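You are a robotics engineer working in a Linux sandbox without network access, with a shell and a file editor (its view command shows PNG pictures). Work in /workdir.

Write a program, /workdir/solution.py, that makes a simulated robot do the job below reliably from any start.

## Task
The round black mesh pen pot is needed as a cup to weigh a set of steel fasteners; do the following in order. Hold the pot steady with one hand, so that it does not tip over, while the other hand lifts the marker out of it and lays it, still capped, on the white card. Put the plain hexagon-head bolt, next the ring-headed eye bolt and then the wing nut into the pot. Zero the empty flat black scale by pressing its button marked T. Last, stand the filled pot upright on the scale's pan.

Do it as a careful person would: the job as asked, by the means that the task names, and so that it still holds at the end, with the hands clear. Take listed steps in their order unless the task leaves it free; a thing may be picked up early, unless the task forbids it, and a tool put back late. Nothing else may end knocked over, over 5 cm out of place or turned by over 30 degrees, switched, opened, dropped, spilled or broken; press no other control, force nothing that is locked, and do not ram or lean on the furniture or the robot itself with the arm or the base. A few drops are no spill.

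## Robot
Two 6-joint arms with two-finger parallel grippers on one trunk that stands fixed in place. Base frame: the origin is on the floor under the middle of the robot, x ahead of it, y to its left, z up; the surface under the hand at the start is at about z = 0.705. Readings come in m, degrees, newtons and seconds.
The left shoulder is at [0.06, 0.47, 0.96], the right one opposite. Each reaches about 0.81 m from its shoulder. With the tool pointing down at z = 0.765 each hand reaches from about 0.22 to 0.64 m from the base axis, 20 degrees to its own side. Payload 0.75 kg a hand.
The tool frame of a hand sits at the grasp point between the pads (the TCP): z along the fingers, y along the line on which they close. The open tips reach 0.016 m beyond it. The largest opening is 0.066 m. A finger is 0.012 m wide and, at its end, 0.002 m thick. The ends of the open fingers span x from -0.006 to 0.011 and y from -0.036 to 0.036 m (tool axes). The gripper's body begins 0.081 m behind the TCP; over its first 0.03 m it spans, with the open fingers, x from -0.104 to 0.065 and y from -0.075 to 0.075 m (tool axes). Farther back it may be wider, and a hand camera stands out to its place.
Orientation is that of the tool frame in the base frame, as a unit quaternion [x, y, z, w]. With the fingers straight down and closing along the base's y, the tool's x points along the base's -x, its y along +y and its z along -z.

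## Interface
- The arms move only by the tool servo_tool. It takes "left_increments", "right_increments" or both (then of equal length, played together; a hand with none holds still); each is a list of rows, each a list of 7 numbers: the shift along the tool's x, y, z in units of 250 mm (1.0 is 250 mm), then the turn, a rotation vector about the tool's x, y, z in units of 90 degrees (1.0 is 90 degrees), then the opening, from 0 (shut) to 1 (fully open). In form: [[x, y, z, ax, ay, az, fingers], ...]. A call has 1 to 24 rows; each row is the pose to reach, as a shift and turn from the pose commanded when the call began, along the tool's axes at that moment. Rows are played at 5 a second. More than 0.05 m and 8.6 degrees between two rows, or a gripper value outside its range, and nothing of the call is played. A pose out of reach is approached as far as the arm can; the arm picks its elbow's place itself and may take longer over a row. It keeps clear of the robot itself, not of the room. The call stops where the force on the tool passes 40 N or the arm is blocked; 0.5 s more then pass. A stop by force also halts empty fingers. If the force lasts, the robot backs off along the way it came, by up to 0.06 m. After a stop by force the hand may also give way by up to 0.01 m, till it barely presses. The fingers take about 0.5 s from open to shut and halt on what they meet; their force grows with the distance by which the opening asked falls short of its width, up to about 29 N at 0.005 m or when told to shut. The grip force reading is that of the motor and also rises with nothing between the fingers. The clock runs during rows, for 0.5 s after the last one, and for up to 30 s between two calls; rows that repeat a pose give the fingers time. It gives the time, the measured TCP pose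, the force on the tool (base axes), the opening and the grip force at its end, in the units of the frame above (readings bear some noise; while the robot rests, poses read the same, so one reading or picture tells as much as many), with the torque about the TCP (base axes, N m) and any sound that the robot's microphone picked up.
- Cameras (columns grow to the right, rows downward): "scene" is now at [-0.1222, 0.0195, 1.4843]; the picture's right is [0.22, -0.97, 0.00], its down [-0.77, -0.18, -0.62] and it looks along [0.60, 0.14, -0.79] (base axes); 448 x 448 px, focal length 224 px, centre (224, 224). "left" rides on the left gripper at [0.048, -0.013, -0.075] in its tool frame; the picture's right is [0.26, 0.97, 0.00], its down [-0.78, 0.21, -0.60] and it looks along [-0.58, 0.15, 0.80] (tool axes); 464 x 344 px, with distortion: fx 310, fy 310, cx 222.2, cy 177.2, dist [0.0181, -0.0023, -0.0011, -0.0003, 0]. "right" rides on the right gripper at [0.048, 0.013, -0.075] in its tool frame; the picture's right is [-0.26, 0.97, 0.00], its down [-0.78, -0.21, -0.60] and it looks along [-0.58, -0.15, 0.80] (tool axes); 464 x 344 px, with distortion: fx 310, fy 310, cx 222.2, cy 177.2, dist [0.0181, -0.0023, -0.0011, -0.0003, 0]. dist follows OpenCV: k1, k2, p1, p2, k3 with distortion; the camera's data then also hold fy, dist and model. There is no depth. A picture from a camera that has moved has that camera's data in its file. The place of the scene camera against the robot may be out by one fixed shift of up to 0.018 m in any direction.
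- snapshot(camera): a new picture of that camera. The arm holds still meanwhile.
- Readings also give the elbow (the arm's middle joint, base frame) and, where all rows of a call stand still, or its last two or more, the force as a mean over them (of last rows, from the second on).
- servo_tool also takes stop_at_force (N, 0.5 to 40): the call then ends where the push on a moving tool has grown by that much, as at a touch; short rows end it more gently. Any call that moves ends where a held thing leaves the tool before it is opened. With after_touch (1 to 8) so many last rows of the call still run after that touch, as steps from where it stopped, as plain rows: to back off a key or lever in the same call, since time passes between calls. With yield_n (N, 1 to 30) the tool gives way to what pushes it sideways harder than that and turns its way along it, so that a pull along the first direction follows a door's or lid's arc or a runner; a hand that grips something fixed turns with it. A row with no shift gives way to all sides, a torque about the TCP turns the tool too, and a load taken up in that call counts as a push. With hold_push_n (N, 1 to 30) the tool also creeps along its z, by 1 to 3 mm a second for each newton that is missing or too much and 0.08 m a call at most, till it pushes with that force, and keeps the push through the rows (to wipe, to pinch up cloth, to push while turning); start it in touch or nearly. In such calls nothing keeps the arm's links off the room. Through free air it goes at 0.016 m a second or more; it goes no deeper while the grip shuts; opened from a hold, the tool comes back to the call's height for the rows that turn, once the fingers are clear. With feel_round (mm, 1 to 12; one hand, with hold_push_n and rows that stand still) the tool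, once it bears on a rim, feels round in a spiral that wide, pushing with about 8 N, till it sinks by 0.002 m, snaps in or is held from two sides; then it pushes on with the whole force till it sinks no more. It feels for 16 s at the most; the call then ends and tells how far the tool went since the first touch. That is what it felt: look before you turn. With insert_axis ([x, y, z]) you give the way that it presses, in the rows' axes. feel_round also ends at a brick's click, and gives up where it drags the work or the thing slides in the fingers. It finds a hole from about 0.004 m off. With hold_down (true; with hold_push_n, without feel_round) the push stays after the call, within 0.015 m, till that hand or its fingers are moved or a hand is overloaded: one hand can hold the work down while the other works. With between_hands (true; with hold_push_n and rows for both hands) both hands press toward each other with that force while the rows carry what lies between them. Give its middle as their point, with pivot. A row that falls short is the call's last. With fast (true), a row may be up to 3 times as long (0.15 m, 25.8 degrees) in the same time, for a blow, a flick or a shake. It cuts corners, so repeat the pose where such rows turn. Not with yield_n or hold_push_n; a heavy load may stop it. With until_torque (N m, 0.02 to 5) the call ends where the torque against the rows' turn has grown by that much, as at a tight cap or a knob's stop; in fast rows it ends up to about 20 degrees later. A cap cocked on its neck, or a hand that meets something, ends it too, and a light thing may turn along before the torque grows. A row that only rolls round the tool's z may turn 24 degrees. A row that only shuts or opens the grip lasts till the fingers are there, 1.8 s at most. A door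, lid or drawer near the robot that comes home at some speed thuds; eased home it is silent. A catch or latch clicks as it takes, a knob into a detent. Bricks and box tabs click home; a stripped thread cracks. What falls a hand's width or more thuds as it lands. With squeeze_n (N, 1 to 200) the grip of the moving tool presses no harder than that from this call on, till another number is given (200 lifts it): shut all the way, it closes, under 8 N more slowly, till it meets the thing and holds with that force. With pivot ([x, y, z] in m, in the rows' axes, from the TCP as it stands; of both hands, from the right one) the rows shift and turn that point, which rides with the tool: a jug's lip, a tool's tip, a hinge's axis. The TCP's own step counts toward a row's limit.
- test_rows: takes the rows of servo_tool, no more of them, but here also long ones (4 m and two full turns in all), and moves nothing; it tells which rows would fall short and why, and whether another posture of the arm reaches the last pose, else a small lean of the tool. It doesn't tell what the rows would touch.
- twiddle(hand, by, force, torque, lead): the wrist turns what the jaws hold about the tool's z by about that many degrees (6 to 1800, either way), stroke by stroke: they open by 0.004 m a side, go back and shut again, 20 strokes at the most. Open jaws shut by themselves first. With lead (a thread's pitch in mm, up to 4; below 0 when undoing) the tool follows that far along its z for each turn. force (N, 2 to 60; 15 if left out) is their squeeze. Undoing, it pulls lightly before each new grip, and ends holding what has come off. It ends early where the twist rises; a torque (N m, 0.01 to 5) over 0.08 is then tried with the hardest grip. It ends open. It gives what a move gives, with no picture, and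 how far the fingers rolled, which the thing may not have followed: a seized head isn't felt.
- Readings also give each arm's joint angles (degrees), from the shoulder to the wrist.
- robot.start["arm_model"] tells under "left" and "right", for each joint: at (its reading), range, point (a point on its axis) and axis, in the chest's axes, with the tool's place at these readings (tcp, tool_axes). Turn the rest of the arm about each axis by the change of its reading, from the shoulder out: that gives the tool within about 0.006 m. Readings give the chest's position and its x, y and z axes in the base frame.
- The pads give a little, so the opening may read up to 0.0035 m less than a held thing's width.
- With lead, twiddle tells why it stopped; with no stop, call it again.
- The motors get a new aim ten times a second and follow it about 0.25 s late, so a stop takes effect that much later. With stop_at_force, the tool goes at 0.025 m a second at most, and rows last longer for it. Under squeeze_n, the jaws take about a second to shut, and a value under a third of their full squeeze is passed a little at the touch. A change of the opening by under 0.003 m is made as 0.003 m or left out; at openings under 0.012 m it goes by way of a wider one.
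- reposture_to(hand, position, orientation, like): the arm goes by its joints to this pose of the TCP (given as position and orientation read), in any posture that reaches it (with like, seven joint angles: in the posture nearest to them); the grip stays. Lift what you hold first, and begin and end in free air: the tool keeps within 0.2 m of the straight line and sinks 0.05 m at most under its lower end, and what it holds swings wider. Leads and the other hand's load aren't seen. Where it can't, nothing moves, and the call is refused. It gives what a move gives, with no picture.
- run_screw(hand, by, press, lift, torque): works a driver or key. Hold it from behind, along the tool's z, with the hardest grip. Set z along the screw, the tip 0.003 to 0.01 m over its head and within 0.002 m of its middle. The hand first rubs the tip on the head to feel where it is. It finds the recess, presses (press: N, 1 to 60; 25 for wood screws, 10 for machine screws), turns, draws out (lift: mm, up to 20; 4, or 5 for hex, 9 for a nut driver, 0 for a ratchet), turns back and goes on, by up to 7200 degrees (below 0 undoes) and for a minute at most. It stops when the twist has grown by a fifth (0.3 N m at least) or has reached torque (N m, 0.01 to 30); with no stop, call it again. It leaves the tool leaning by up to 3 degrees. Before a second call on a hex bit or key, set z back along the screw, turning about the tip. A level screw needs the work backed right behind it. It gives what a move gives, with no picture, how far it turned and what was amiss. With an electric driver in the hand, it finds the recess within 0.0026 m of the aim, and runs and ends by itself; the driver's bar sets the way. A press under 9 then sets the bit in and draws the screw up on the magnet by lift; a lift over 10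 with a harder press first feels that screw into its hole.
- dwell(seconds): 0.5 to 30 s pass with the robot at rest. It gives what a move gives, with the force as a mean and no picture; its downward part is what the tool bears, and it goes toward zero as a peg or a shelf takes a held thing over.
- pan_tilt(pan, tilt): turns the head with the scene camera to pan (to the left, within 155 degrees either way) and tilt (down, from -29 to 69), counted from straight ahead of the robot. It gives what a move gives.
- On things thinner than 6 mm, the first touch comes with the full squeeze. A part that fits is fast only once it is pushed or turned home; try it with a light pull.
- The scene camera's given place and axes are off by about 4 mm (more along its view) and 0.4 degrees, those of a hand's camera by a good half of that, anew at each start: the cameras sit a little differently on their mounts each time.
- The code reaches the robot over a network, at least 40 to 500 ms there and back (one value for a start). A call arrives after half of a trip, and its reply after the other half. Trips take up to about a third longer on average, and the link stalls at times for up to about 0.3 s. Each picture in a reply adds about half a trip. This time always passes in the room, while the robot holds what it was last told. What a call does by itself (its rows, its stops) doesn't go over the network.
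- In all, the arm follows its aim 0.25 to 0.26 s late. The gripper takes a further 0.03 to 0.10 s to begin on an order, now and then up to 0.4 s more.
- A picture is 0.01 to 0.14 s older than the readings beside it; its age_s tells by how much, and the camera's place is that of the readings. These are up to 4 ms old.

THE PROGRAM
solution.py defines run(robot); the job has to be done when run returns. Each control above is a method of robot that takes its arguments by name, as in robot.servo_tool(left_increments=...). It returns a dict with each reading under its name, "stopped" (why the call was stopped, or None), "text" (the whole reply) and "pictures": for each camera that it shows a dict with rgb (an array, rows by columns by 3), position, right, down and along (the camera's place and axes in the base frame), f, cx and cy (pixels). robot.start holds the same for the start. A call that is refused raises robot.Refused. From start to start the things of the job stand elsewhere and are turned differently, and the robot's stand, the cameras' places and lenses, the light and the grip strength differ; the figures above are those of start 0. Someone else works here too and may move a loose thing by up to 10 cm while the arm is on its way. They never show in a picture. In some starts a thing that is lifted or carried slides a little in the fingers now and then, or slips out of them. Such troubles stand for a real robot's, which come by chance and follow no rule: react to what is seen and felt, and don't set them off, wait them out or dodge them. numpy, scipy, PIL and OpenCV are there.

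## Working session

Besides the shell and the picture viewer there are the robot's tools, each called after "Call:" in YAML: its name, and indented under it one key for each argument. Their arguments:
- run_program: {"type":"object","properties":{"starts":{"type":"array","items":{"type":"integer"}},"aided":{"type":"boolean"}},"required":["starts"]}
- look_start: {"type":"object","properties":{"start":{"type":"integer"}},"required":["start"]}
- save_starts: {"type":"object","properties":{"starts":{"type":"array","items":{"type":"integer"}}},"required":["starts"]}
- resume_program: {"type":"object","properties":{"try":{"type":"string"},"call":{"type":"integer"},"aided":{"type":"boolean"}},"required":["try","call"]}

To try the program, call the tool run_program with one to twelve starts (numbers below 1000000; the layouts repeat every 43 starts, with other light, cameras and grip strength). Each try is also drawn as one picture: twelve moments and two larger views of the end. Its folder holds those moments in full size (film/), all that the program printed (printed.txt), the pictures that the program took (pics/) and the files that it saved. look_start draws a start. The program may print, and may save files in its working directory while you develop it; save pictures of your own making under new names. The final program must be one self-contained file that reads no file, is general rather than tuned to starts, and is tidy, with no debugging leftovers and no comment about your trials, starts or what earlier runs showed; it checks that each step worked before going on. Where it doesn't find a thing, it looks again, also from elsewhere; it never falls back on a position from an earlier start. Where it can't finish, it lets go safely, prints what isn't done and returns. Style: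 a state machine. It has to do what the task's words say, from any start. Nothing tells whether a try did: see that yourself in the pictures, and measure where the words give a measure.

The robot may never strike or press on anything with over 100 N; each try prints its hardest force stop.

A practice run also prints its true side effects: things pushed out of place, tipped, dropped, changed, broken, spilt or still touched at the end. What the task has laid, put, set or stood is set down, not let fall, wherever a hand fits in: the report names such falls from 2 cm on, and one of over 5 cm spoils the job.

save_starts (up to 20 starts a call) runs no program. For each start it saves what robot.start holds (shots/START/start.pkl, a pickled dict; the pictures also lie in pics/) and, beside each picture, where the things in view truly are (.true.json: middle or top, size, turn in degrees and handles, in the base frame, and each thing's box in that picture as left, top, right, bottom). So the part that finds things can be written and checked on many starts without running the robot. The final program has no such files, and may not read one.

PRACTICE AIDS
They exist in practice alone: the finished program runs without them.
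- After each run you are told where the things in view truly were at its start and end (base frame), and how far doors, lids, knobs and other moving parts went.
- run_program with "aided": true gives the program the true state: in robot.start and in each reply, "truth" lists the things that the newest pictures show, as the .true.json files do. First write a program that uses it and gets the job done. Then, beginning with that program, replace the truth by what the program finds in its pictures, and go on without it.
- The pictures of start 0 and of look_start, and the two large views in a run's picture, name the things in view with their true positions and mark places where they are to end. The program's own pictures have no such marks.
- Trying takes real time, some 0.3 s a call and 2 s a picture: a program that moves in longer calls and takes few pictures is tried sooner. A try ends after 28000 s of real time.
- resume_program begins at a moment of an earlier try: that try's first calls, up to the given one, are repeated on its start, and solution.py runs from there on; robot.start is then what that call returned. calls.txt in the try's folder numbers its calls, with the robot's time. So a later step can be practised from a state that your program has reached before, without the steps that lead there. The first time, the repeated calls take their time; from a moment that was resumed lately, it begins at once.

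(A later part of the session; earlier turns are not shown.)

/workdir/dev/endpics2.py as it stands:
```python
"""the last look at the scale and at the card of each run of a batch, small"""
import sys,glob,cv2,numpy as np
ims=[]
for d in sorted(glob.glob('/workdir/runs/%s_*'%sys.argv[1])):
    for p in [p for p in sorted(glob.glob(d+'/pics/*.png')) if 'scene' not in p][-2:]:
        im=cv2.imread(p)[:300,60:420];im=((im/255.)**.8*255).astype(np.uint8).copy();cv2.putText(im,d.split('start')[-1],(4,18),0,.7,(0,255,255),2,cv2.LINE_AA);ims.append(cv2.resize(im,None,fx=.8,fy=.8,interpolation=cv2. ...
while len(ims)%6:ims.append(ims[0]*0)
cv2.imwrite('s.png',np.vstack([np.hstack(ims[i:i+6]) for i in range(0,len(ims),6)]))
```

```bash
cd /workdir; cat dev/t61.py; ps aux | grep t61 | head; cat parts/p3_calibration.py
```

```text
"""features of true and false scale fits"""
from off import *
import multiprocessing as mp
def feats(s):
    v=s.view;n0=s.counts[0];out=S.sample(v.shade,s.pixels[:n0]+3*s.across[:n0]);ins=S.sample(v.shade,s.pixels[:n0]-3*s.across[:n0])
    p,R=s.fit;pts=np.stack(S.choices(S.DISPLAY_AT[0]+np.linspace(-.7,.7,3)*S.DISPLAY_HALF[0],np.linspace(-.85,.85,8)*S.DISPLAY_HALF[1],[S.SCALE_HEIGHT]),-1)
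    px=v.project(S.place(p,R,pts));ok=v.clear(px);d=S.sample(v.shade,px[ok])
    return dict(share=s.shares[0],n=sum(s.counts),n0=n0,firm=s.firmness,sup=s.support,conv=bool(s.convincing),disp=bool(s.shows_display),out=out,ins=ins,d=d,p=s.thing.p[:2],yaw=s.thing.yaw)
src=open('/workdir/parts/p2_views.py').read().replace("        self.in_sight = int(seen.sum())","        self.in_sight = int(seen.sum());self.fit=posed(x)")
exec(compile(src,'p2','exec'),S.__dict__)
def one(run):
    L=pickle.load(open(run+'/log.pkl','rb'));b=S.Body(FakeRobot(L[0][2]));res=[]
    T=L[-1][3]['things'].get('scale')
    if T is None:return []
    true=S.Thing('scale',T[0],T[1])
    for i,(n,k,rr,x) in enumerate(L[1:],1):
        b.readings.update(rr)
        if n!='snapshot' or not({'survey','zero_scale','check_pot'}&set(x['stack'])) or 'confirm' in x['stack']:continue
        for c,v in b.cameras.items():v.errors,v.calibrated=x['errors'][c]
        for s,a in b.arms.items():a.held,a.load=x['arms'][s]
        v=S.View(b.cameras[k['camera']],rr['pictures'][k['camera']],b.arms)
        for rank,g in enumerate(S.outline_guesses(v,'scale',None,8)):
            for h in(0,np.pi):
                try:s=S.Sighting(v,S.Thing('scale',g.p,g.yaw+h))
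                except Exception:continue
                if not s.convincing:continue
                f=feats(s);dy=(s.thing.yaw-true.yaw+np.pi)%(2*np.pi)-np.pi
                f.update(run=run.split('/')[-1],i=i,cam=k['camera'],cal=v.camera.calibrated,rank=rank,off=s.thing.shift_from(true),dy=np.degrees(dy),stage=x['stack'][-1]);res.append(f)
    return res
if __name__=='__main__':
    runs=sorted(sum([glob.glob('/workdir/runs/%s*'%a) for a in sys.argv[1:]],[]))
    with mp.Pool(2) as p:R=sum(p.map(one,runs,1),[])
    pickle.dump(R,open('scalefits.pkl','wb'));print(len(R))
agent    14081  0.0  0.0   4320  2668 ?        S    23:50   0:00 grep t61
# ---------------------------------------------------------------------------------------------
# Calibration
# ---------------------------------------------------------------------------------------------

class FingerMarks:
    """Where a hand's camera sees the edges of its own open fingers; this ties it to the tool."""

    def __init__(self, views):
        self.view = views[0]
        lightest = cv2.GaussianBlur(np.percentile([view.shade for view in views], 80, axis=0), (0, 0), 0.8)
        slope = [cv2.Sobel(lightest, -1, *order) / 8 for order in ((1, 0), (0, 1))]
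        edges = np.repeat(np.vstack([FINGER_EDGES, FINGER_EDGES * (1, -1, 1)]), 8, axis=0)
        tangents = edges[:, 1] - edges[:, 0]
        points = edges[:, 0] + np.resize(np.linspace(0, 1, 8), len(edges))[:, None] * tangents
        errors = np.zeros(12)
        for reach in (22, 10, 4):
            _, found, pixels, across = find_edges(self.view, points, unit(tangents), unit(edges[:, 2]), reach,
                                                  self.mount(errors), slope)
            self.points, self.pixels, self.across = points[found], pixels[found], across[found]
            errors[6:9] = least_squares(lambda x: np.r_[self.misses(np.r_[np.zeros(6), x, np.zeros(3)]), x / 0.005],
                                        errors[6:9], loss="cauchy", f_scale=reach / 4, x_scale=0.001).x

    def mount(self, errors):
        return self.view.mount[0] + errors[6:9], self.view.mount[1] @ spin(errors[9:])

    def misses(self, errors):
        return dot(self.view.project(self.points, self.mount(errors)) - self.pixels, self.across)


def borne_out(sightings):
    """The sightings with which another one of the same thing roughly agrees."""
    return [s for s in sightings
            if sum(other.thing.name == s.thing.name and other.thing.shift_from(s.thing) < 0.08
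                   for other in sightings) > 1]


def calibrate(cameras, sightings, finger_marks):
    """Find the errors of arms and cameras, and the things' places, that best explain all sightings.

    Sets the cameras' errors. Gives the things and the sightings that agree with them.
    """
    sightings, firsts = borne_out(sightings), {}
    for sighting in sorted(sightings, key=lambda s: not s.shows_display):
        firsts.setdefault(sighting.thing.name, sighting.thing)
    spread = np.r_[np.concatenate([camera.spread for camera in cameras.values()]), [0.1, 0.1, 1.0] * len(firsts)]

    def unpack(x):
        errors, moves = np.split(x * spread, [12 * len(cameras)])
        return (dict(zip(cameras, errors.reshape(-1, 12))),
                {name: Thing(name, first.p[:2] + move[:2], first.yaw + move[2])
                 for (name, first), move in zip(firsts.items(), moves.reshape(-1, 3))})

    def misses(sighting, errors, things):
        thing, view = things[sighting.thing.name], sighting.view
        yaw = thing.yaw + np.pi * round((sighting.thing.yaw - firsts[thing.name].yaw) / np.pi)
        points = place(thing.p, turn(2, yaw), sighting.points)
        return dot(view.project(points, view.pose(errors[view.camera.name])) - sighting.pixels, sighting.across)

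    def residuals(x):
        errors, things = unpack(x)
        groups = [misses(s, errors, things) for s in sightings]
        groups += [2 * marks.misses(errors[side]) for side, marks in finger_marks.items()]
        return np.concatenate([group / (0.7 * np.sqrt(max(len(group), 6) / 6)) for group in groups] + [x])

    x = np.zeros(len(spread))
    for softness in (4.0, 1.0, 0.5):
        x = least_squares(residuals, x, loss="cauchy", f_scale=softness, max_nfev=12, ftol=1e-4).x
        limit = 10 * softness
        sightings = [s for s in sightings if np.sqrt(np.mean(misses(s, *unpack(x)) ** 2)) < limit]
    errors, things = unpack(x)
    for name, camera in cameras.items():
        camera.errors = errors[name]
    return {s.thing.name: things[s.thing.name] for s in borne_out(sightings)}, sightings
```

```bash
cd /workdir; cat parts/p5b_plans.py
```

```text
# ---------------------------------------------------------------------------------------------
# Planning: each plan is the cheapest of many candidate postures that are in reach and clear
# ---------------------------------------------------------------------------------------------

class Setback(Exception):
    """A step did not work; the state machine decides how to go on."""


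class NoWay(Setback):
    """No plan was found."""


Plan = namedtuple("Plan", "cost side p R")   # a tool pose for one hand

OPEN_SIGHT = np.array([-0.006, 0, 0.02])   # toward where a camera sees best, in tool axes, with the fingers open
FULL_SIGHT = np.array([0.022, 0, 0.02])    # and with something between them
JOINT_WEIGHT = np.array([2, 2, 2, 0.7, 1, 0.5])
NO_LOAD = np.zeros((0, 3))
ABOVE = 0.08 * UP   # from where a hand comes straight down on its work


def travel(a, b):
    return np.linalg.norm((a - b) * JOINT_WEIGHT, axis=-1)


class Space:
    """What one arm has to keep clear of. Its fingers, though nothing else, may meet what is `touched`."""

    def __init__(self, arm, obstacles, clutter, touched=()):
        self.side, self.stops = arm.side, arm.stops
        self.obstacles, self.clutter, self.touched = list(obstacles), clutter, list(touched)

    def cost(self, p, R, opening, base=0.0, load=NO_LOAD, room=0.025, keep=400):
        """The base cost plus how cramped each pose is; infinite where it is impossible or not among the best."""
        q = inverse(self.side, p, R)
        margin = joint_margin(q)
        strain = 2 * shortfall(margin, 12 * DEG) + shortfall(q[:, 2] - JOINT_LOW[2], STRETCHED - JOINT_LOW[2])
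        strain += sum(8 * shortfall(travel(q, stop), 0.8) for stop in self.stops)
        cost = np.where(margin > 0, base + strain, np.inf)
        order = np.argsort(cost)[:np.isfinite(cost).sum()]
        result = np.full(len(q), np.inf)
        for chosen in np.array_split(order, len(order) // keep + 1) if len(order) else []:
            if result.min() + 1 < cost[chosen[0]]:
                break
            body = arm_gap(self.side, q[chosen], BODY_POINTS, self.obstacles + self.touched)
            fingers = gap(place(p[chosen], R[chosen], np.vstack([finger_points(opening), load])), self.obstacles)
            crowded = self.clutter(place(p[chosen], R[chosen], hand_points(opening))).min(-1)
            cramp = 8 * shortfall(body, room) + 8 * shortfall(fingers, room / 2) + 3 * shortfall(crowded, 0.025)
            result[chosen] = np.where((body > room / 3) & (fingers > room / 10), cost[chosen] + cramp, np.inf)
        return result

    def best(self, p, R, cost, what):
        if not np.isfinite(cost).any():
            raise NoWay(f"the {self.side} hand has no way to {what}")
        i = cost.argmin()
        return Plan(cost[i], self.side, p[i], R[i])


def reach_cost(side, p, R):
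    """The cost of a pose in free air, by its joints alone."""
    margin = joint_margin(inverse(side, p, R))
    return np.where(margin > 0, shortfall(margin, 10 * DEG), np.inf)


def look_poses(side, target, distances, leans, sight):
    """Tool poses in which a hand's camera sees the target, and the directions from it to the camera."""
    distance, lean, azimuth, roll = choices(distances, np.multiply(leans, DEG), np.arange(0, 360, 30) * DEG,
                                            np.arange(0, 360, 20) * DEG)
    back = np.cos(lean)[:, None] * UP + np.sin(lean)[:, None] * heading(azimuth)
    R = tool_frame(-back, heading(roll)) @ tool_frame(sight - CAMERA_AT[side], np.eye(3)[1]).T
    p = target + distance[:, None] * back - R @ CAMERA_AT[side]
    usable = np.isfinite(reach_cost(side, p, R)) & ((lean > 0) | (azimuth == 0))
    return p[usable], R[usable], back[usable]


def parking(side):
    p = np.array([0.3, 0.44 * np.sign(SHOULDER[side][1]), 1.05])
    return inverse(side, p, tool_frame([0.15, 0, -1], np.eye(3)[1]))


def plan_survey_look(arm, space, target, used):
    """A safe posture for looking at the target that differs most from those already used."""
    p, R, _ = look_poses(arm.side, target, (0.3, 0.38), (0, 20, 35, 45), OPEN_SIGHT)
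    q = inverse(arm.side, p, R)
    safe = (arm_gap(arm.side, q, arm.points(), space.obstacles) > 0.04) & (np.abs(q[:, 3]) < 80 * DEG) & (p[:, 0] < 0.6)
    safe &= q[:, 2] > STRETCHED
    novelty = np.min([travel(q, other) for other in used], 0) if used else 0
    return space.best(p, R, np.where(safe, 0.2 * travel(q, arm.q) - novelty, np.inf), "look")


def plan_look(arm, space, target, radius, distances, screens, shunned=()):
    """A pose from which the camera sees all within radius of the target, past the screening obstacles,
    as steeply as may be and not from the shunned directions."""
    p, R, back = look_poses(arm.side, target, distances, (0, 12, 24, 34, 44), FULL_SIGHT if arm.held else OPEN_SIGHT)
    if not len(p):
        raise NoWay(f"the {arm.side} hand cannot get near enough to look")
    eye, aims = p + R @ CAMERA_AT[arm.side], np.vstack([target, target + ring(radius, 0.0, 4)[0]])
    rays = aims[:, None] + np.linspace(0.04, 1, 17)[:, None] * (eye[:, None] - aims)[:, :, None]
    base = (0.25 * travel(inverse(arm.side, p, R), arm.q) + 6 * (1 - back[:, 2])
            + 4 * np.linalg.norm(eye - target, axis=-1) + 2 * (gap(rays, screens) < 0.008).sum(-1)
            + 0.4 * (space.clutter(rays).min(-1) < 0).sum(-1))
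    for direction in shunned:
        base += 6 * shortfall(np.linalg.norm(back - direction, axis=-1), 40 * DEG)
    return space.best(p, R, space.cost(p, R, max(arm.order, arm.width), base, arm.load, room=0.06), "look")


RAISED = ((0, 0), (7, 0), (16, 0), (28, 0), (35, 25))   # degrees at the shoulder and at the elbow


def plan_route(arm, goal, space, wanted=0.035):
    """Postures through which the arm gets to the goal: straight, or raised or drawn in on the way."""
    start, points, obstacles = arm.q, arm.points(), space.obstacles + space.touched
    end_gaps = arm_gap(arm.side, np.array([start, goal]), points, obstacles)

    def waypoints(q):
        p, R = forward(arm.side, q)
        inward = unit((SHOULDER[arm.side] - p) * (1, 1, 0))
        drawn_in = inverse(arm.side, p + np.array([-0.07 * R[:, 2], 0.09 * inward + 0.02 * UP]), R)
        raised = q + np.array([(0, -up, bend, 0, 0, 0) for up, bend in RAISED]) * DEG
        return np.clip([*raised, *drawn_in], JOINT_LOW, JOINT_HIGH)

    paths = np.array([(start, first, last, goal) for first in waypoints(start) for last in waypoints(goal)])
    lengths = travel(paths[:, 1:], paths[:, :-1])
    best, best_cost = None, np.inf
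    for path, length in sorted(zip(paths, lengths), key=lambda pair: pair[1].sum()):
        if length.sum() >= best_cost:
            break
        fine = np.vstack([np.linspace(a, b, 2 + int(n / 0.06)) for a, b, n in zip(path, path[1:], length)])
        p, R = forward(arm.side, fine)
        needed = np.minimum(wanted, np.min(end_gaps + 0.3 * np.linalg.norm(p[:, None] - p[[0, -1]], axis=-1), 1))
        lack = np.max(needed - arm_gap(arm.side, fine, points, obstacles))
        cost = length.sum() + 300 * max(lack - 0.003, 0) + 3 * shortfall(space.clutter(place(p, R, points)).min(), 0.03)
        if lack < 0.02 and cost < best_cost:
            best, best_cost = path[1:], cost
    if best is None:
        raise NoWay(f"the {arm.side} arm has no clear way")
    return best


# The grips on things that lie on the table. Lengths: where along the thing, its height and thickness there,
# the opening to come with, and how high over the table the fingertips shut. Degrees: the best pitch (wrist
# toward its x; the grip serves all pitches on that side), and how far askew and how far rolled the fingers
# shut on it well. Last, what the grip costs.
Grip = namedtuple("Grip", "spot height thickness opening clearance pitch skew roll cost")
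GRIPS = {"bolt": [Grip(0.012, 0.006, 0.010, 0.028, 0.0, 30, 30, 15, 0.0),
                  Grip(0.008, 0.006, 0.010, 0.028, 0.0, -11, 30, 15, 0.7)],
         "eye bolt": [Grip(0.020, 0.004, 0.008, 0.026, 0.0, 33, 30, 13, 0.0),
                      Grip(0.008, 0.004, 0.008, 0.026, 0.0, -11, 30, 13, 0.7)],
         "wing nut": [Grip(0.0, 0.005, 0.012, 0.030, 0.0, 0, 45, 14, 0.0),
                      Grip(0.012, 0.013, 0.003, 0.026, 0.006, 22, 30, 24, 1.5),
                      Grip(-0.012, 0.013, 0.003, 0.026, 0.006, -22, 30, 24, 1.5)],
         "tipped wing nut": [Grip(0.0, 0.005, 0.010, 0.030, 0.0, 0, 20, 15, 0.0)],
         "marker": [Grip(0.0, 0.009, 0.018, 0.038, 0.0, 0, 15, 20, 0.0)]}
Grasp = namedtuple("Grasp", "cost side p R grip opening")   # a plan for one of those grips
HOVER = 0.035
MOST_SKEW = 45
RELEASE = 0.008   # by how much the fingers open in the pot


def resting_height(R, opening):
    """How high the point between the fingers' ends is when their lowest corner is on the table."""
    ends = finger_corners(opening)[:, 0].reshape(-1, 3) - FINGER_END
    return -place(np.zeros(3), R, ends)[..., 2].min(-1)


def plan_grasps(space, thing, grip):
    """The best ways to make a grip, each with another pitch."""
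    pitches = np.arange(-44, 45, 11)
    pitch, roll, skew, facing = choices(pitches[pitches * grip.pitch >= 0], np.arange(-36, 37, 6),
                                        np.union1d(np.linspace(-1, 1, 7) * grip.skew, (-MOST_SKEW, MOST_SKEW)), (-1, 1))
    along = heading(thing.yaw + skew * DEG)
    R = (spin(roll[:, None] * DEG * along)
         @ tool_frame(-np.cos(pitch * DEG)[:, None] * UP - np.sin(pitch * DEG)[:, None] * along,
                      facing[:, None] * np.cross(UP, along)))
    end_height = resting_height(R, grip.thickness) + grip.clearance
    if grip.clearance:
        end_height = np.maximum(end_height, resting_height(R, grip.opening) + 0.002)
    p = (thing.point(grip.spot, 0, grip.height) + ((end_height - grip.height) / R[:, 2, 2])[:, None] * R[..., 2]
         - R @ FINGER_END)
    base = (grip.cost + np.abs(pitch - grip.pitch) / 60 + (pitch / 42) ** 6 + (skew / grip.skew) ** 2
            + (roll / grip.roll) ** 2 + (roll / grip.roll / 1.6) ** 6 + reach_cost(space.side, p + ABOVE, R))
    openings = grip.opening + 0.01 * (np.abs(skew) > grip.skew)   # far askew, the fingers have to be wider apart
    cost = np.min([space.cost(p, R, value, np.where(openings == value, base, np.inf)) for value in set(openings)], 0)
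    best = [np.where(pitch == value, cost, np.inf).argmin() for value in np.unique(pitch[np.isfinite(cost)])]
    return [Grasp(cost[i], space.side, p[i], R[i], grip, openings[i]) for i in best]


def held_points(thing, grasp):
    """Where a thing's corners are in the tool frame, once the fingers have shut on it and lined it up."""
    p, R = grasp.p, grasp.R
    along = unit(np.cross(R[:, 1], UP))
    along *= np.sign(along @ heading(thing.yaw))
    spot = (p + R @ FINGER_END - thing.p) @ heading(thing.yaw)
    lined_up = Thing(thing.form, thing.p + spot * (heading(thing.yaw) - along), np.arctan2(along[1], along[0]))
    aside = (lined_up.point(spot, 0, grasp.grip.height) - p) @ R[:, 1]
    return (corners_of(lined_up) - p) @ R - (0, aside, 0)


def letting_go(load, width):
    """The opening at which all of the load that lies behind the fingertips can fall past them."""
    return max(width + RELEASE, 2 * np.abs(load[load[:, 2] < TIP - 0.01, 1]).max(initial=0) + RELEASE / 2)


def plan_insertion(space, pot, load, width):
    """The pose that brings the load deepest into the pot, with the fingers free to let go of it."""
    opening = letting_go(load, width)
    R = pointing_down(*choices(np.arange(0, 360, 20) * DEG, np.arange(1, 66, 9) * DEG,
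                               np.arange(0, 360, 20) * DEG))
    R = R[np.isfinite(reach_cost(space.side, pot.p + POT_HEIGHT * UP, R))]
    middle, points = (load.min(0) + load.max(0)) / 2, np.vstack([load, finger_points(opening)])
    poses = []
    for share in (0.0, 0.4, 0.7, 0.85, 1.0):
        anchor = share * middle + (1 - share) * np.array([0, 0, -0.012])
        around = place(np.zeros(3), R, points - anchor)
        radius = level_distance(around)
        level = np.where(np.abs(radius - POT_RADIUS + 0.002) < 0.0065, POT_HEIGHT + 0.005, 0.03)
        level[:, :len(load)] = 0.025
        height = (level - around[..., 2]).max(1)
        play = POT_INSIDE - radius[:, :len(load)].max(1)
        fall = height + R[:, 2] @ (middle - anchor)
        base = 40 * fall + 5 * shortfall(play, 0.014) + 3 * shortfall(POT_HEIGHT - fall, 0.03)
        poses.append((pot.p + height[:, None] * UP - R @ anchor, R, np.where(play > 0.002, base, np.inf)))
    p, R, base = (np.concatenate(column) for column in zip(*poses))
    base = base + reach_cost(space.side, p + 0.11 * UP, R)
    return space.best(p, R, space.cost(p, R, opening, base, room=0.02), "reach into the pot")


def plan_press(space, scale):
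    """The pose in which the shut fingertips rest on the scale's button."""
    yaw, lean, azimuth = choices(np.arange(0, 360, 20) * DEG, np.array([1, 12, 24, 34]) * DEG,
                                 np.arange(0, 360, 30) * DEG)
    R = pointing_down(yaw, lean, azimuth)
    p = scale.point(*BUTTON_AT, BUTTON_HEIGHT) + 0.005 * np.sin(lean)[:, None] * UP - R @ FINGER_END
    base = ((lean / (15 * DEG)) ** 2 + 0.3 * np.abs(inverse(space.side, p, R)[:, 5])
            + reach_cost(space.side, p + ABOVE, R))
    return space.best(p, R, space.cost(p, R, 0.0, base), "reach the button")


PINCH_OPENING = 0.028
POT_TRAVEL = TABLE + 0.046   # the level on which the pot is carried


def pinch_poses(space, pot, depth, most_tilt):
    """Poses with one finger in the pot and one outside, their tips that deep; with their costs."""
    bearing, tilt, facing = choices(np.arange(0, 360, 12) * DEG, np.linspace(-most_tilt, most_tilt, 13), (-1, 1))
    outward, onward = heading(bearing), heading(bearing + np.pi / 2)
    R = tool_frame(np.sin(tilt)[:, None] * onward - np.cos(tilt)[:, None] * UP, facing[:, None] * outward)
    # The stretch of the flat finger that meets the round wall is centred on the pinch's bearing.
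    z = np.linspace(TIP, -0.04, 57)
    edges = np.vstack([np.c_[np.interp(-z, -FINGER[:, 0], FINGER[:, k]), 0 * z, z] for k in (1, 2)]) - FINGER_END
    edges = place(np.zeros(3), R, edges)
    ahead = np.where(edges[..., 2] < depth, dot(edges, onward[:, None]), np.nan)
    low, high = np.nanmin(ahead, 1), np.nanmax(ahead, 1)
    radius = (POT_RADIUS + np.sqrt(POT_INSIDE ** 2 - np.minimum((high - low) / 2, 0.03) ** 2)) / 2
    p = (pot.p + radius[:, None] * outward - ((low + high) / 2)[:, None] * onward + (POT_HEIGHT - depth) * UP
         - R @ FINGER_END)
    base = (tilt / (28 * DEG)) ** 2 + reach_cost(space.side, p + ABOVE, R)
    return p, R, space.cost(p, R, PINCH_OPENING, base, keep=1000)


Carry = namedtuple("Carry", "cost pinch setting foot")   # the poses at both ends, and the pot's new place


def plan_carry(space, pot, goal):
    """The best pinch and the pose with which one hand stands the pot at the goal, or very near it."""
    p, R, cost = pinch_poses(space, pot, 0.022, 48 * DEG)
    space.best(p, R, cost, "pinch the pot")
    p, R, cost = (values[np.isfinite(cost)] for values in (p, R, cost))
    yaw, nearer = choices(np.arange(-75, 76, 15) * DEG, (0.0, 0.015))
    feet = goal + nearer[:, None] * unit((SHOULDER[space.side] - goal) * (1, 1, 0))

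    def carried(share, lift):
        swivel = turn(2, share * yaw)
        return pot.p + share * (feet - pot.p) + lift * UP + apply(swivel, (p - pot.p)[:, None]), swivel @ R[:, None]

    base = (yaw / (60 * DEG)) ** 2 + 30 * nearer + reach_cost(space.side, *carried(1, 0))
    base += sum(reach_cost(space.side, *carried(share, 0.06)) for share in (0.33, 0.66, 1))
    rows, way = np.arange(len(p)), base.argmin(1)
    end_p, end_R = (values[rows, way] for values in carried(1, 0))
    cost = space.cost(end_p, end_R, PINCH_OPENING, cost + base[rows, way], keep=1000)
    setting, i = space.best(end_p, end_R, cost, "carry the pot there"), cost.argmin()
    return Carry(cost[i], Plan(cost[i], space.side, p[i], R[i]), setting, feet[way[i]])


MARKER_OPENING = 0.042
MARKER_PAD = np.array([0.003, 0.0, 0.009])   # where the marker's axis crosses the pads
MARKER_HOLD = 0.013                          # and how far that is from the cap's end


def marker_lift(marker):
    """The move that takes the marker out of the pot: steeper than its axis, so that it leaves the rim."""
    return 0.125 * unit(marker.axis + 0.6 * UP)


def held_marker(marker, p, R):
    """Where the marker's corners are in the tool frame, once the fingers have shut on its cap and lined it up."""
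    axis = unit(marker.axis @ R * (1, 0, 1))
    return Marker((marker.point(MARKER_HOLD) - p) @ R * (1, 0, 1) + MARKER_HOLD * axis, axis, marker.score).corners()


def laying_poses(space, card, load):
    """Poses that lay the marker, whose corners in the tool frame are the load, on the card; with costs."""
    middle = load.mean(0)
    axis = np.linalg.svd(load - middle, full_matrices=False)[2][0]
    skew, half, roll = choices(np.arange(-45, 46, 15) * DEG, (0, np.pi), np.arange(-36, 37, 12) * DEG)
    along = heading(card.yaw + skew + half)
    R = spin(roll[:, None] * along) @ tool_frame(along, UP) @ tool_frame(axis, -UP).T
    p = card.p + (CARD_HEIGHT + MARKER_RADIUS) * UP - R @ middle
    base = (skew / (22 * DEG)) ** 2 + (roll / (22 * DEG)) ** 2 + reach_cost(space.side, p + ABOVE, R)
    return p, R, space.cost(p, R, 0.036, base)


Takings = namedtuple("Takings", "side cost p R")   # rows of poses: before the grip, grip, half up, up, card


def plan_takings(space, table_space, marker, card):
    """Ways to take the marker by its cap and lay it on the card."""
    angle, bearing, facing = choices(np.arange(45, 96, 10) * DEG, np.arange(0, 360, 12) * DEG, (-1, 1))
    aside = heading(bearing) @ tool_frame(marker.axis, np.eye(3)[1]).T
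    z = -np.cos(angle)[:, None] * marker.axis - np.sin(angle)[:, None] * aside
    R = tool_frame(z, facing[:, None] * np.cross(marker.axis, aside))
    p, lift = marker.point(MARKER_HOLD) - R @ MARKER_PAD, marker_lift(marker)
    path = np.stack([p - 0.05 * z + 0.015 * UP, p, p + lift / 2, p + lift], 1)
    base = ((angle - 75 * DEG) / (35 * DEG)) ** 2 + 1.5 * (1 + z[:, 2])
    cost = base + reach_cost(space.side, path[:, 2:], R[:, None]).sum(1)
    for k in (0, 1):
        cost = space.cost(path[:, k], R, MARKER_OPENING, cost, keep=1000)
    cost = space.cost(p, R, 2 * MARKER_RADIUS, cost, room=0.014, keep=1000)
    options, layings = [], {}
    for i in np.argsort(cost)[:min(np.isfinite(cost).sum(), 60)]:
        if (angle[i], facing[i]) not in layings:
            layings[angle[i], facing[i]] = laying_poses(table_space, card, (marker.corners() - p[i]) @ R[i])
        lay_p, lay_R, lay_cost = layings[angle[i], facing[i]]
        other_way = dot(lay_R[..., 0], lay_R[lay_cost.argmin(), :, 0]) < 0
        for k in {lay_cost.argmin(), np.where(other_way, lay_cost, np.inf).argmin()}:
            if np.isfinite(lay_cost[k]):
                options.append((cost[i] + lay_cost[k], np.vstack([path[i], lay_p[k]]), [R[i]] * 4 + [lay_R[k]]))
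    if not options:
        raise NoWay(f"the {space.side} hand has no way to take the marker to the card")
    return Takings(space.side, *map(np.array, zip(*options)))


def costs_beside(takings, holder, below=np.inf):
    """The costs of the takings next to the arm that holds the pot; those not below the limit are left out."""
    hopeful, cost = takings.cost < below, np.full(len(takings.cost), np.inf)
    if hopeful.any():
        q = inverse(takings.side, takings.p[hopeful], takings.R[hopeful])
        room = arm_gap(takings.side, q, hand_points(MARKER_OPENING), holder).min(1)
        cost[hopeful] = np.where(room > 0.01, takings.cost[hopeful] + 10 * shortfall(room, 0.035), np.inf)
    return cost


def plan_hold(space, pot, marker, takings):
    """The pinch that steadies the pot and leaves the most room for the marker and the hand that takes it."""
    p, R, cost = pinch_poses(space, pot, 0.015, 60 * DEG)
    rising = [marker.moved(share * marker_lift(marker)).obstacle() for share in (0, 0.3, 0.6, 1)]
    cost = cost + 8 * shortfall(gap(place(p, R, hand_points(0.01)), rising), 0.025)
    total = np.full(len(p), np.inf)
    for i in np.argsort(cost)[:np.isfinite(cost).sum()]:
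        holder = arm_obstacles(space.side, inverse(space.side, p[i], R[i]), 0.01)
        total[i] = cost[i] + costs_beside(takings, holder, total.min() - cost[i]).min()
    return space.best(p, R, total, "hold the pot beside the other hand")


def cheapest(planner, options):
    """The cheapest of the plans that the planner makes for the options."""
    plans, trouble = [], NoWay("there is nothing to choose from")
    for option in options:
        try:
            plans.append(planner(option))
        except NoWay as setback:
            trouble = setback
    if not plans:
        raise trouble
    return min(plans, key=lambda plan: plan.cost)
```

```bash
cd /workdir/dev; python3 endpics2.py 040; cat ../runs/040_start426/printed.txt; tail -50 ../runs/040_start426/calls.txt; ls ../runs/040_start426
```

```text
PICK_FASTENER: the right arm has stopped: stopped in row 6 (right hand): the held thing left the tool; the commanded pose is now the measured one
PICK_FASTENER: the bolt is not seen in its place
WEIGH_POT: the left arm has stopped: stopped in row 3 (left hand): the force on the tool passed its limit at 40 N (the readings are from after the stop); the commanded pose is now the measured one
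The job is done.
250 521.8 s servo_tool
251 523.0 s servo_tool
252 524.8 s servo_tool
253 526.1 s servo_tool
254 527.3 s servo_tool
255 528.5 s servo_tool
256 529.7 s servo_tool
257 530.9 s servo_tool
258 532.4 s servo_tool
259 535.8 s servo_tool
260 537.6 s servo_tool
261 540.8 s servo_tool
262 540.9 s snapshot
263 544.0 s servo_tool
264 544.1 s snapshot
265 548.9 s servo_tool
266 549.0 s snapshot
267 552.2 s servo_tool
268 553.8 s servo_tool
269 554.9 s servo_tool
270 555.0 s snapshot
271 556.5 s servo_tool
272 558.2 s servo_tool
273 559.2 s servo_tool
274 561.8 s servo_tool
275 563.1 s servo_tool
276 565.7 s servo_tool
277 566.9 s servo_tool
278 571.6 s servo_tool
279 573.0 s servo_tool
280 574.2 s servo_tool
281 575.4 s servo_tool
282 575.4 s snapshot
283 576.9 s servo_tool
284 578.0 s servo_tool
285 579.2 s servo_tool
286 580.4 s servo_tool
287 581.6 s servo_tool
288 582.7 s servo_tool
289 583.9 s servo_tool
290 584.9 s servo_tool
291 586.5 s servo_tool
292 589.6 s servo_tool
293 591.6 s servo_tool
294 593.4 s servo_tool
295 593.6 s snapshot
296 599.9 s servo_tool
297 601.7 s servo_tool
298 601.7 s snapshot
299 606.5 s servo_tool
calls.txt
film
film.png
pics
printed.txt
solution.py
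```

```bash
cd /workdir; cat parts/p7_worker.py
```

```text
# ---------------------------------------------------------------------------------------------
# The robot at the table: moves that keep clear of what is known, and looks that add to it
# ---------------------------------------------------------------------------------------------

# How each thing is looked at: the height aimed at, the radius to be seen and the camera's distances.
LOOKS = {"scale": (0.018, 0.11, (0.32, 0.38)),
         "card": (0.0, 0.07, (0.24, 0.29)),
         "pot": (0.09, 0.05, (0.19, 0.24, 0.29)),
         "close": (0.005, 0.035, (0.19, 0.23)),
         "wide": (0.005, 0.08, (0.30, 0.36))}
STANDING_SCORE, LYING_SCORE = 0.15, 0.3   # from which the marker counts as found in the pot and on the table
RIM_SCORE = 0.55                          # and the pot on the scale
MOST_MISFIT = 0.007                       # a hand that stays so much too high stands on something


class Worker:
    """The skills that the job's states are made of."""

    def __init__(self, robot):
        self.body, self.bench = Body(robot), Bench()
        self.arms = self.body.arms
        self.things = self.bench.things
        self.doubted = set()      # things that have to be looked for before they are used
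        self.misses = Counter()   # of grips, by thing and hand
        self.alarms = {}          # where things were expected and not seen, in the present step

    def holding(self, name):
        return next((arm for arm in self.arms.values() if arm.held == name), None)

    def free_arms(self, target):
        """The arms that hold nothing, the nearest first."""
        nearest = [self.arms[SIDES[i]] for i in np.argsort(shoulder_distances(target))]
        return [arm for arm in nearest if not arm.held]

    def space(self, arm, *touching):
        """What an arm has to keep clear of in a job for which the other one is parked, unless that is in use."""
        other = self.body.other(arm)
        obstacles = [DECK, *arm_obstacles(other.side, other.q if other.held else parking(other.side), other.width),
                     *self.bench.obstacles(touching)]
        touched = [self.bench.obstacle("pot")] if "pot" in touching else []
        (touched if "table" in touching else obstacles).append(table_top)
        return Space(arm, obstacles, self.bench.clutter, touched)

    def route(self, arm, goal):
        arm.rise()
        obstacles = [DECK, table_top, *self.body.other(arm).obstacles(), *self.bench.obstacles()]
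        arm.swing(plan_route(arm, goal, Space(arm, obstacles, self.bench.clutter)))

    def park(self, arm, loaded=False):
        if (not arm.held or loaded and arm.held != "pot") and travel(arm.q, parking(arm.side)) > 0.4:
            self.route(arm, parking(arm.side))

    def go(self, arm, p, R):
        self.park(self.body.other(arm))
        self.route(arm, inverse(arm.side, p, R))

    def approach(self, plan, hover, opening=None, above=ABOVE):
        """Bring a hand straight down to that height over its planned pose. Gives the arm."""
        arm = self.arms[plan.side]
        arm.rise()
        arm.order = arm.order if opening is None else opening
        self.go(arm, plan.p + above, plan.R)
        arm.way_out = plan.p + above, plan.R
        arm.slide(plan.p + hover * UP, plan.R)
        return arm

    # Looking

    def look_at(self, target, kind, arms=None, shunned=()):
        """Take a picture of a place with the first of the arms that can get there."""
        height, radius, distances = LOOKS[kind]
        target = np.r_[target[:2], min(target[2], TABLE + SCALE_HEIGHT) + height]
        for arm in arms or self.free_arms(target):
            arm.rise()
            arm.order = arm.order if arm.held else FULL_OPENING
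            screens = self.space(arm, *[kind, "marker"] * (kind == "pot"), "scale", *FASTENERS, "table").obstacles
            barred = list(shunned)
            for _ in range(3):
                with suppress(NoWay):
                    plan = plan_look(arm, self.space(arm), target, radius, distances, screens, barred)
                    barred.append(unit(plan.p + plan.R @ CAMERA_AT[arm.side] - target))
                    self.go(arm, plan.p, plan.R)
                    return self.body.look(arm.side)
        raise NoWay("no hand can get near enough to look")

    def update(self, view, name, reach=0.16):
        """Take a thing's place from a picture. Gives the sighting, if there is one."""
        known = self.things.get(name)
        if name == "card" and "marker" in self.things:
            view.blind |= view.cover([corners_of(self.things["marker"])], 4)
        sighting = sight(view, name, known, reach)
        if sighting:
            self.things[name] = sighting.thing
            if name == "scale" and known and not sighting.shows_display:
                sighting.thing.yaw += np.pi * round((known.yaw - sighting.thing.yaw) / np.pi)
            if name == "pot" and known and self.bench.marker:
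                self.bench.marker = self.bench.marker.moved(sighting.thing.p - known.p)
        return sighting

    def locate(self, name, arms=None, shunned=()):
        """Look for the scale, the card or the pot from one side after the other. Gives its sighting.

        After two looks in vain the arms clear the scene camera's view, and what that shows will do.
        A thing whose place is not known is sought all over the table.
        """
        shunned, centre = list(shunned), self.things["pot"].p
        if name not in self.things:
            self.bench.doubt(centre, 1.0)
        for attempt in range(5 if name in self.things else 14):
            for arm in self.arms.values() if attempt == 2 else ():
                self.park(arm, loaded=True)
            afar = None
            if attempt or name not in self.things:
                afar = self.update(self.body.look("scene"), name, 1.0 if attempt > 1 else 0.16)
            known, sighting = self.things.get(name), None
            target = known.p if known else self.bench.next_to_search(centre, 0.25)
            with suppress(NoWay):
                view = self.look_at(target, name if known and attempt != 3 else "wide", arms, shunned)
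                sighting = self.update(view, name)
                self.bench.take_in(view)
                if known and (not sighting or sighting.thing.shift_from(known) < 0.02):
                    shunned.append(unit(view.pose()[0] - target))
            sighting = sighting or (afar if attempt > 1 else None)
            if sighting and (name != "scale" or sighting.shows_display or attempt > 2):
                self.doubted.discard(name)
                return sighting
        if name == "card" and "marker" not in self.things:
            self.things.pop(name, None)
        raise Setback(f"the {name} cannot be found")

    def known(self, name, arms=None):
        """The scale, the card or the pot; it is looked for first if its place is in doubt."""
        if name in self.doubted or name not in self.things:
            self.locate(name, arms)
        return self.things[name]

    def confirm(self, arm, name, spot=(0, 0)):
        """Check from where the hand is that a thing has stayed in place.

        Gives how far from its expected place the hand sees that spot of it.
        """
        expected = self.things[name]
        own = Sighting(self.body.look(arm.side), expected)
        if own.agrees(expected) and own.firmness > 2:
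            return own.thing.point(*spot) - expected.point(*spot)
        if not own.agrees(expected) and not Sighting(self.body.look("scene"), expected).agrees(expected):
            self.raise_alarm(name)
        return np.zeros(3)

    def raise_alarm(self, name):
        """Have a thing looked for anew, unless that has been done and it was found in this very place."""
        if name not in self.alarms or self.alarms[name].shift_from(self.things[name]) > 0.008:
            self.alarms[name] = self.things[name]
            self.doubted.add(name)
            raise Setback(f"the {name} is not seen in its place")

    def study_marker(self, arms):
        """Look at the pot from two sides for the marker in it. Gives the pictures."""
        views, shunned = [], [self.bench.marker.axis] if self.bench.marker else []
        while len(views) < 2:
            pot = self.things["pot"]
            if self.holding("pot"):
                sighting = Sighting(self.look_at(pot.p, "pot", arms, shunned), pot)
                self.things["pot"] = sighting.thing if sighting.agrees(pot) else pot
            else:
                sighting = self.locate("pot", arms, shunned)
                views = views if sighting.thing.shift_from(pot) < 0.01 or len(shunned) > 3 else []
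            views.append(sighting.view)
            shunned.append(unit(sighting.view.pose()[0] - pot.point(0, 0, POT_HEIGHT)))
        return views

    def search_marker(self, centre, looks):
        """Look for the marker on the table, ever farther from a place. Tells whether two looks in a row agreed."""
        self.things.pop("marker", None)
        self.bench.doubt(centre, 0.45)
        last = None
        while last or looks > 0:
            looks -= 1
            target, kind = (last.p, "card") if last else (self.bench.next_to_search(centre, 0.12), "wide")
            try:
                view = self.look_at(target, kind)
            except NoWay:
                last = None
                continue
            marker = marker_lying(view, last and last.p)
            if last and marker.score >= LYING_SCORE and marker.shift_from(last) < 0.015:
                self.things["marker"], self.bench.marker = marker, None
                return True
            self.bench.take_in(view)
            last = marker if marker.score >= LYING_SCORE and looks > -2 else None
        return False

    def search(self, name, centre, radius, looks=18):
        """Look for a fastener, first where there are clues to it, till a close look bears out a clue.

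        Gives that sighting or None, and the poorer glimpses of it on the way.
        """
        visited, sides, glimpses = [], [], []
        for attempt in range(looks):
            clue = self.bench.clue(name, visited, 0.5 if attempt % 3 == 2 else 0.8, centre, radius)
            target = clue.p if clue else self.bench.next_to_search(centre, radius)
            shunned = [side for place, side in zip(visited, sides) if np.linalg.norm(place - target) < 0.04]
            visited.append(target)
            try:
                view = self.look_at(target, "close" if clue else "wide", shunned=shunned)
            except NoWay:
                sides.append(UP)
                continue
            sides.append(unit(view.pose()[0] - target))
            shown = [thing for thing in self.bench.take_in(view) if thing.name == name]
            found = self.things.get(name)
            if clue and found in shown and found.shift_from(clue) < 0.03 and view.pixel_size(found.p) < 0.0009:
                return found, glimpses
            glimpses += shown
            if clue and clue.name == name and clue.score >= SURE and not attempt:
                centre, radius = clue.p, 0.12
                self.bench.doubt(centre, 0.13)
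        return None, glimpses

    # Handling

    def pinch(self, plan, squeezes):
        """Take the pot by its wall. Gives the arm."""
        arm = self.approach(plan, 0.05, PINCH_OPENING)
        shift = self.confirm(arm, "pot")
        arm.slide(plan.p + shift + 0.03 * UP, plan.R, within=0.002)
        arm.slide(plan.p + shift, plan.R, speed=0.008, within=0.006, tries=1)
        arm.settle()
        arm.grip("pot", squeezes)
        return arm

    def see_again(self, arm, thing):
        """Check from just above a thing that it still lies there. Gives its place as seen from there."""
        if thing.name == "marker":
            self.confirm(arm, "marker")
            return thing.p
        view = self.body.look(arm.side)
        seen = Oddness(view, Grid.around(thing.p, 0.1, 0.001), self.bench.hidden(view)).follow(thing) or thing
        if seen.score < 0.5 or seen.shift_from(thing) > 0.012:
            self.raise_alarm(thing.name)
            return thing.p
        # Seen aslant, the tall wing nut merges with its shadow, so the earlier sighting counts as much.
        return (seen.p + thing.p) / 2 if thing.form == "wing nut" else seen.p

    def reach_down(self, arm, p, grasp):
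        """Bring the open fingers down round a thing. Gives how far above the planned place they stay."""
        if grasp.grip.clearance:
            arm.slide(p, grasp.R, speed=0.008, within=0.002)
            return arm.pose[0][2] - p[2]
        # A hand that leans sideways meets the table early with its lower finger, so it shuts in two stages
        # and follows that finger down.
        roll, thickness = abs(grasp.R[2, 1]), grasp.grip.thickness
        for opening, above in ((arm.order, 0.008), (thickness + 0.007, 0.0))[:1 + (roll > 0.15)]:
            if opening != arm.order:
                arm.set_fingers(opening)
            early = (opening - thickness) / 2 * roll
            height = arm.lower(p + early * UP, grasp.R, above, ease=-min(early, 0.002))
            if height > MOST_MISFIT:
                break
        return height

    def pick(self, grasp, thing):
        """Take a thing that lies on the table with the fingertips, and lift it."""
        arm = self.approach(grasp, HOVER, grasp.opening)
        p = grasp.p + self.see_again(arm, thing) - thing.p
        self.misses[thing.name, arm.side] += 1
        if self.reach_down(arm, p, grasp) > MOST_MISFIT:
            raise Setback(f"the {arm.side} hand met something over the {thing.name}")
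        arm.grip(thing.name, (GENTLE_SQUEEZE, FULL_SQUEEZE) if grasp.grip.clearance else (FULL_SQUEEZE,))
        arm.load = held_points(thing, grasp)
        self.bench.forget(thing, thing.name)
        arm.rise()
        arm.check_hold()
        self.misses[thing.name, arm.side] -= 1

    def set_down(self, arm, p, R):
        """Lower what the hand holds till it bears in this pose, let go of it and rise.

        What can roll is let go with the fingertips clear of the table, and comes to rest between the
        fingers before they open wide and leave it slowly.
        """
        arm.lower(p, R, above=0.014, below=0.022, ease=0.004)
        rolls, wide = arm.held != "pot", arm.width + 0.016
        if rolls:
            arm.slide(arm.pose[0] + 0.002 * UP, R, speed=0.003, tries=0)
        arm.check_hold()
        arm.release(0.005 if rolls else 0.016)
        if rolls:
            arm.set_fingers(wide)
        arm.slide(arm.pose[0] + 0.016 * UP, R, speed=0.003, tries=0)
        arm.rise()

    def put_back(self, arm):
        """Free a hand safely: what it holds is set down where it was taken or was meant to lie."""
        p, R = arm.rest
        if arm.held == "pot" and not len(arm.load):
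            arm.release(0.016)
            arm.rise()
            self.doubted.add("pot")
            return
        if arm.held == "pot":
            arm.slide(p + (POT_TRAVEL - self.things["pot"].p[2]) * UP, R, speed=0.012)
            arm.way_out = p + ABOVE, R
        else:
            self.approach(Plan(0, arm.side, p, R), HOVER)
        self.set_down(arm, p, R)

    def carry_pot(self, carry, onto=None):
        """Stand the pot in another place: on the table, or on the thing that is named."""
        arm = self.pinch(carry.pinch, (GENTLE_SQUEEZE, FULL_SQUEEZE))
        p, R = arm.rest
        pot = self.things["pot"]
        arm.load, arm.way_out = (rod(pot.p, pot.p + POT_HEIGHT * UP, POT_RADIUS, 16) - p) @ R, None
        self.doubted.add("pot")
        arm.slide(p + (POT_TRAVEL - pot.p[2]) * UP, R, speed=0.008, within=0.005)
        arm.check_hold()
        p, R = carry.setting.p + (p - carry.pinch.p)[2] * UP, carry.setting.R
        arm.slide(p + (POT_TRAVEL - carry.foot[2]) * UP, R, speed=0.012)
        arm.check_hold()
        if onto:
            self.confirm(arm, onto)
        arm.way_out = p + ABOVE, R
        self.set_down(arm, p, R)
        self.things["pot"] = Thing("pot", carry.foot, 0.0, level=carry.foot[2])
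```

```bash
cd /workdir; cat parts/p6_motion.py
```

```text
# ---------------------------------------------------------------------------------------------
# Moving
# ---------------------------------------------------------------------------------------------

STEP = 0.003
GENTLE_SQUEEZE, FULL_SQUEEZE = 6, 200
FIRM_GRIP = 16   # newtons that the full squeeze has to reach
GRIP_WIDTHS = {"pot": (0.001, 0.015), "marker": (0.012, 0.024), "bolt": (0.005, 0.021), "eye bolt": (0.003, 0.012),
               "wing nut": (0.001, 0.022)}


class Arm:
    """One arm, moved in true coordinates: readings are corrected by the learnt joint offsets.

    The soft joints rest off their command. That difference (the lead) is kept through a move and
    trimmed by the readings afterwards.
    """

    def __init__(self, body, side):
        self.body, self.side = body, side
        self.camera = Camera(side)
        self.command = self.read_pose()
        self.order = self.width        # the opening that was last asked for
        self.held = None               # the name of what the fingers hold
        self.load = NO_LOAD            # and its corners, in the tool frame
        self.rest = None               # a pose in which that thing would stand or lie safely
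        self.way_out = None            # a pose in free air that the hand can slide back to
        self.stops = []                # postures in which the arm has been stopped; plans avoid them

    def reading(self, name):
        return self.body.readings[f"{self.side}_{name}"]

    def read_pose(self):
        return np.array(self.reading("position")), Rotation.from_quat(self.reading("orientation")).as_matrix()

    @property
    def width(self):
        return float(self.reading("width"))

    @property
    def offsets(self):
        return self.camera.errors[:6]

    @property
    def q(self):
        return inverse(self.side, *self.read_pose()) + self.offsets

    @property
    def pose(self):
        return forward(self.side, self.q)

    @property
    def fingertips(self):
        p, R = self.pose
        return p + R @ FINGER_END

    @property
    def lead(self):
        return inverse(self.side, *self.command) + self.offsets - self.q

    def points(self):
        return np.vstack([hand_points(max(self.width, self.order)), self.load])

    def obstacles(self):
        return arm_obstacles(self.side, self.q, self.width)

    def play(self, path, speed, rest=2, patience=2, **options):
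        """Command the joint angles of a path, in rows of at most `speed` metres.

        A stretched arm goes slowly, and more slowly still once its own friction has stopped it.
        """
        corners = [inverse(self.side, *self.command)] + [q - self.offsets for q in path]
        fine = np.vstack(corners[:1] + [np.linspace(a, b, 2 + int(np.abs(b - a).max() / (0.25 * DEG)))[1:]
                                        for a, b in zip(corners, corners[1:])])
        fine[:, 2] = np.maximum(fine[:, 2], UPPER_BEND + 8 * DEG)
        p, R = forward(self.side, fine)
        effort = np.cumsum(np.max([np.linalg.norm(np.diff(p, axis=0), axis=1) / speed,
                                   Rotation.from_matrix(flip(R[:-1]) @ R[1:]).magnitude() / (7.5 * DEG),
                                   np.abs(np.diff(np.minimum(fine[:, 2], STRETCHED))) / ((0.5 + patience) * DEG)], 0))
        marks = np.linspace(0, effort[-1], int(effort[-1]) + 2)[1:]
        rows = list(np.minimum(np.searchsorted(effort, marks), len(effort) - 1) + 1) + [-1] * rest
        while rows:
            batch, rows = rows[:24], rows[24:]
            p0, R0 = self.command
            increments = [[*map(float, (p[i] - p0) @ R0 / 0.25), *map(float, spin_of(R0.T @ R[i]) / (90 * DEG)),
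                           float(np.clip(self.order / FULL_OPENING, 0, 1))] for i in batch]
            reply = self.body.call("servo_tool", **{f"{self.side}_increments": increments}, **options)
            self.command = p[batch[-1]], R[batch[-1]]
            if reply["stopped"] or f"{self.side} hand out of reach" in reply["text"]:
                self.command = self.read_pose()
                reason = reply["stopped"] or "out of reach"
                if not patience or "force" not in reason or self.q[2] > STRETCHED:
                    self.stops += [self.q] * ("held thing" not in reason)
                    raise Setback(f"the {self.side} arm has stopped: {reason}")
                ahead = fine[travel(fine + self.offsets, self.q).argmin():] + self.offsets
                return self.play(ahead, speed / 2, rest, patience - 1, **options)

    def lead_toward(self, q):
        """The lead for a move to q: the shoulder starts only once its slack is taken up."""
        lead, change = self.lead, q[1] - self.q[1]
        if change > 0.1 * DEG:
            lead[1] = max(lead[1], 0.3 * DEG)
        elif change < -0.1 * DEG:
            lead[1] = min(lead[1], -1.2 * DEG)
        return lead

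    def swing(self, path):
        """Move by the joints through the given postures."""
        self.play([q - (0, 0.5 * DEG, 0, 0, 0, 0) for q in path], 0.035)

    def slide(self, p, R, speed=0.015, within=0.003, tries=3):
        """Move in a straight line, then trim until the hand is within that distance."""
        p0, R0 = self.pose
        t = np.linspace(0, 1, 9)[1:, None]
        path = inverse(self.side, p0 + t * (p - p0), R0 @ spin(t * spin_of(R0.T @ R)))
        goal = path[-1]
        if np.abs(np.diff(np.vstack([self.q, path]), axis=0)).max() > 40 * DEG:
            raise Setback(f"the {self.side} wrist cannot follow a straight line here")
        self.play(path + self.lead_toward(goal), speed)
        for _ in range(tries):
            if np.linalg.norm(self.pose[0] - p) < within:
                break
            self.play([self.q + 0.8 * (goal - self.q) + self.lead_toward(goal)], speed)

    def lower(self, p, R, above=0.008, below=0.008, ease=0.0, until=None):
        """Come down in small steps onto something that is expected in this pose, and rest on it.

        The steps begin that far above the pose, or at 0 where the hand is. The higher it stalls, the
        more often it has to, since the joints may stick. The command is left `ease` higher than where the
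        hand came to bear. A sound may end the move sooner. Gives the height of the hand over the pose.
        """
        if above:
            self.slide(p + above * UP, R, speed=0.01, tries=1)
        stalls, free_lead = 0, self.lead_toward(inverse(self.side, self.pose[0] - 0.01 * UP, R))
        for _ in range(int((above + below) / STEP) + 6):
            height = self.pose[0][2] - p[2]
            if height < -below:
                break
            self.slide(p + (height - STEP) * UP, R, tries=0)
            if until and self.body.heard(until):
                return self.pose[0][2] - p[2]
            if height - (self.pose[0][2] - p[2]) > STEP / 3:
                stalls, free_lead = 0, self.lead
            elif (stalls := stalls + 1) > np.clip(height // STEP, 0, 2):
                self.play([inverse(self.side, self.pose[0] + ease * UP, R) + free_lead], 0.01, rest=1)
                return self.pose[0][2] - p[2]
        raise Setback(f"the {self.side} hand met nothing where it came down")

    def settle(self):
        """Take back the shoulder's lead, so that the hand cannot creep upward while it waits."""
        self.play([self.q + self.lead * (1, 0, 1, 1, 1, 1)], 0.01, rest=1)

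    def push_down(self, depth):
        p, R = forward(self.side, self.q + self.lead)
        self.play([inverse(self.side, p - depth * UP, R)], 0.01, rest=1)

    def rise(self):
        """Go back to free air."""
        if self.way_out:
            way_out, self.way_out = self.way_out, None
            self.slide(*way_out, within=0.015, tries=2)

    def set_fingers(self, opening, **options):
        self.order = float(np.clip(opening, 0, FULL_OPENING))
        self.play([self.q + self.lead], 0.01, rest=3, **options)

    def grip(self, name, squeezes=(FULL_SQUEEZE,)):
        """Shut the fingers on a thing, with one squeeze after the other, and anew if they stay slack.

        Their width then has to fit the thing. If anything is amiss they open again.
        """
        opening = self.order
        try:
            for squeeze in squeezes:
                self.set_fingers(0, squeeze_n=squeeze)
            for _ in range(2):
                if self.fits(name) and self.reading("gripper_force") < min(0.6 * squeezes[-1], FIRM_GRIP):
                    self.set_fingers(self.width + 0.005)
                    self.set_fingers(0)
            if not self.fits(name):
                raise Setback(f"the {self.side} hand did not get hold of the {name}")
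        except Setback:
            self.set_fingers(opening, squeeze_n=FULL_SQUEEZE)
            raise
        self.held, self.rest = name, self.pose

    def fits(self, name):
        return GRIP_WIDTHS[name][0] < self.width < GRIP_WIDTHS[name][1]

    def check_hold(self):
        if not self.fits(self.held):
            raise Setback(f"the {self.held} has slipped out of the {self.side} hand")

    def release(self, wider):
        self.held, self.load = None, NO_LOAD
        self.set_fingers(self.width + wider, squeeze_n=FULL_SQUEEZE)


class Body:
    """The robot with its latest readings."""

    def __init__(self, robot):
        self.robot = robot
        self.readings = dict(robot.start)
        self.sounds = []
        self.arms = {side: Arm(self, side) for side in SIDES}
        self.cameras = {"scene": Camera("scene"), **{side: arm.camera for side, arm in self.arms.items()}}

    def call(self, control, **arguments):
        reply = getattr(self.robot, control)(**arguments)
        self.readings.update(reply)
        self.sounds += [line for line in reply["text"].splitlines() if line.startswith("heard")]
        return reply

    def look(self, name):
        return View(self.cameras[name], self.call("snapshot", camera=name)["pictures"][name], self.arms)

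    def heard(self, sound):
        return any(sound in line for line in self.sounds)

    def other(self, arm):
        return self.arms[SIDES[1 - SIDES.index(arm.side)]]
```

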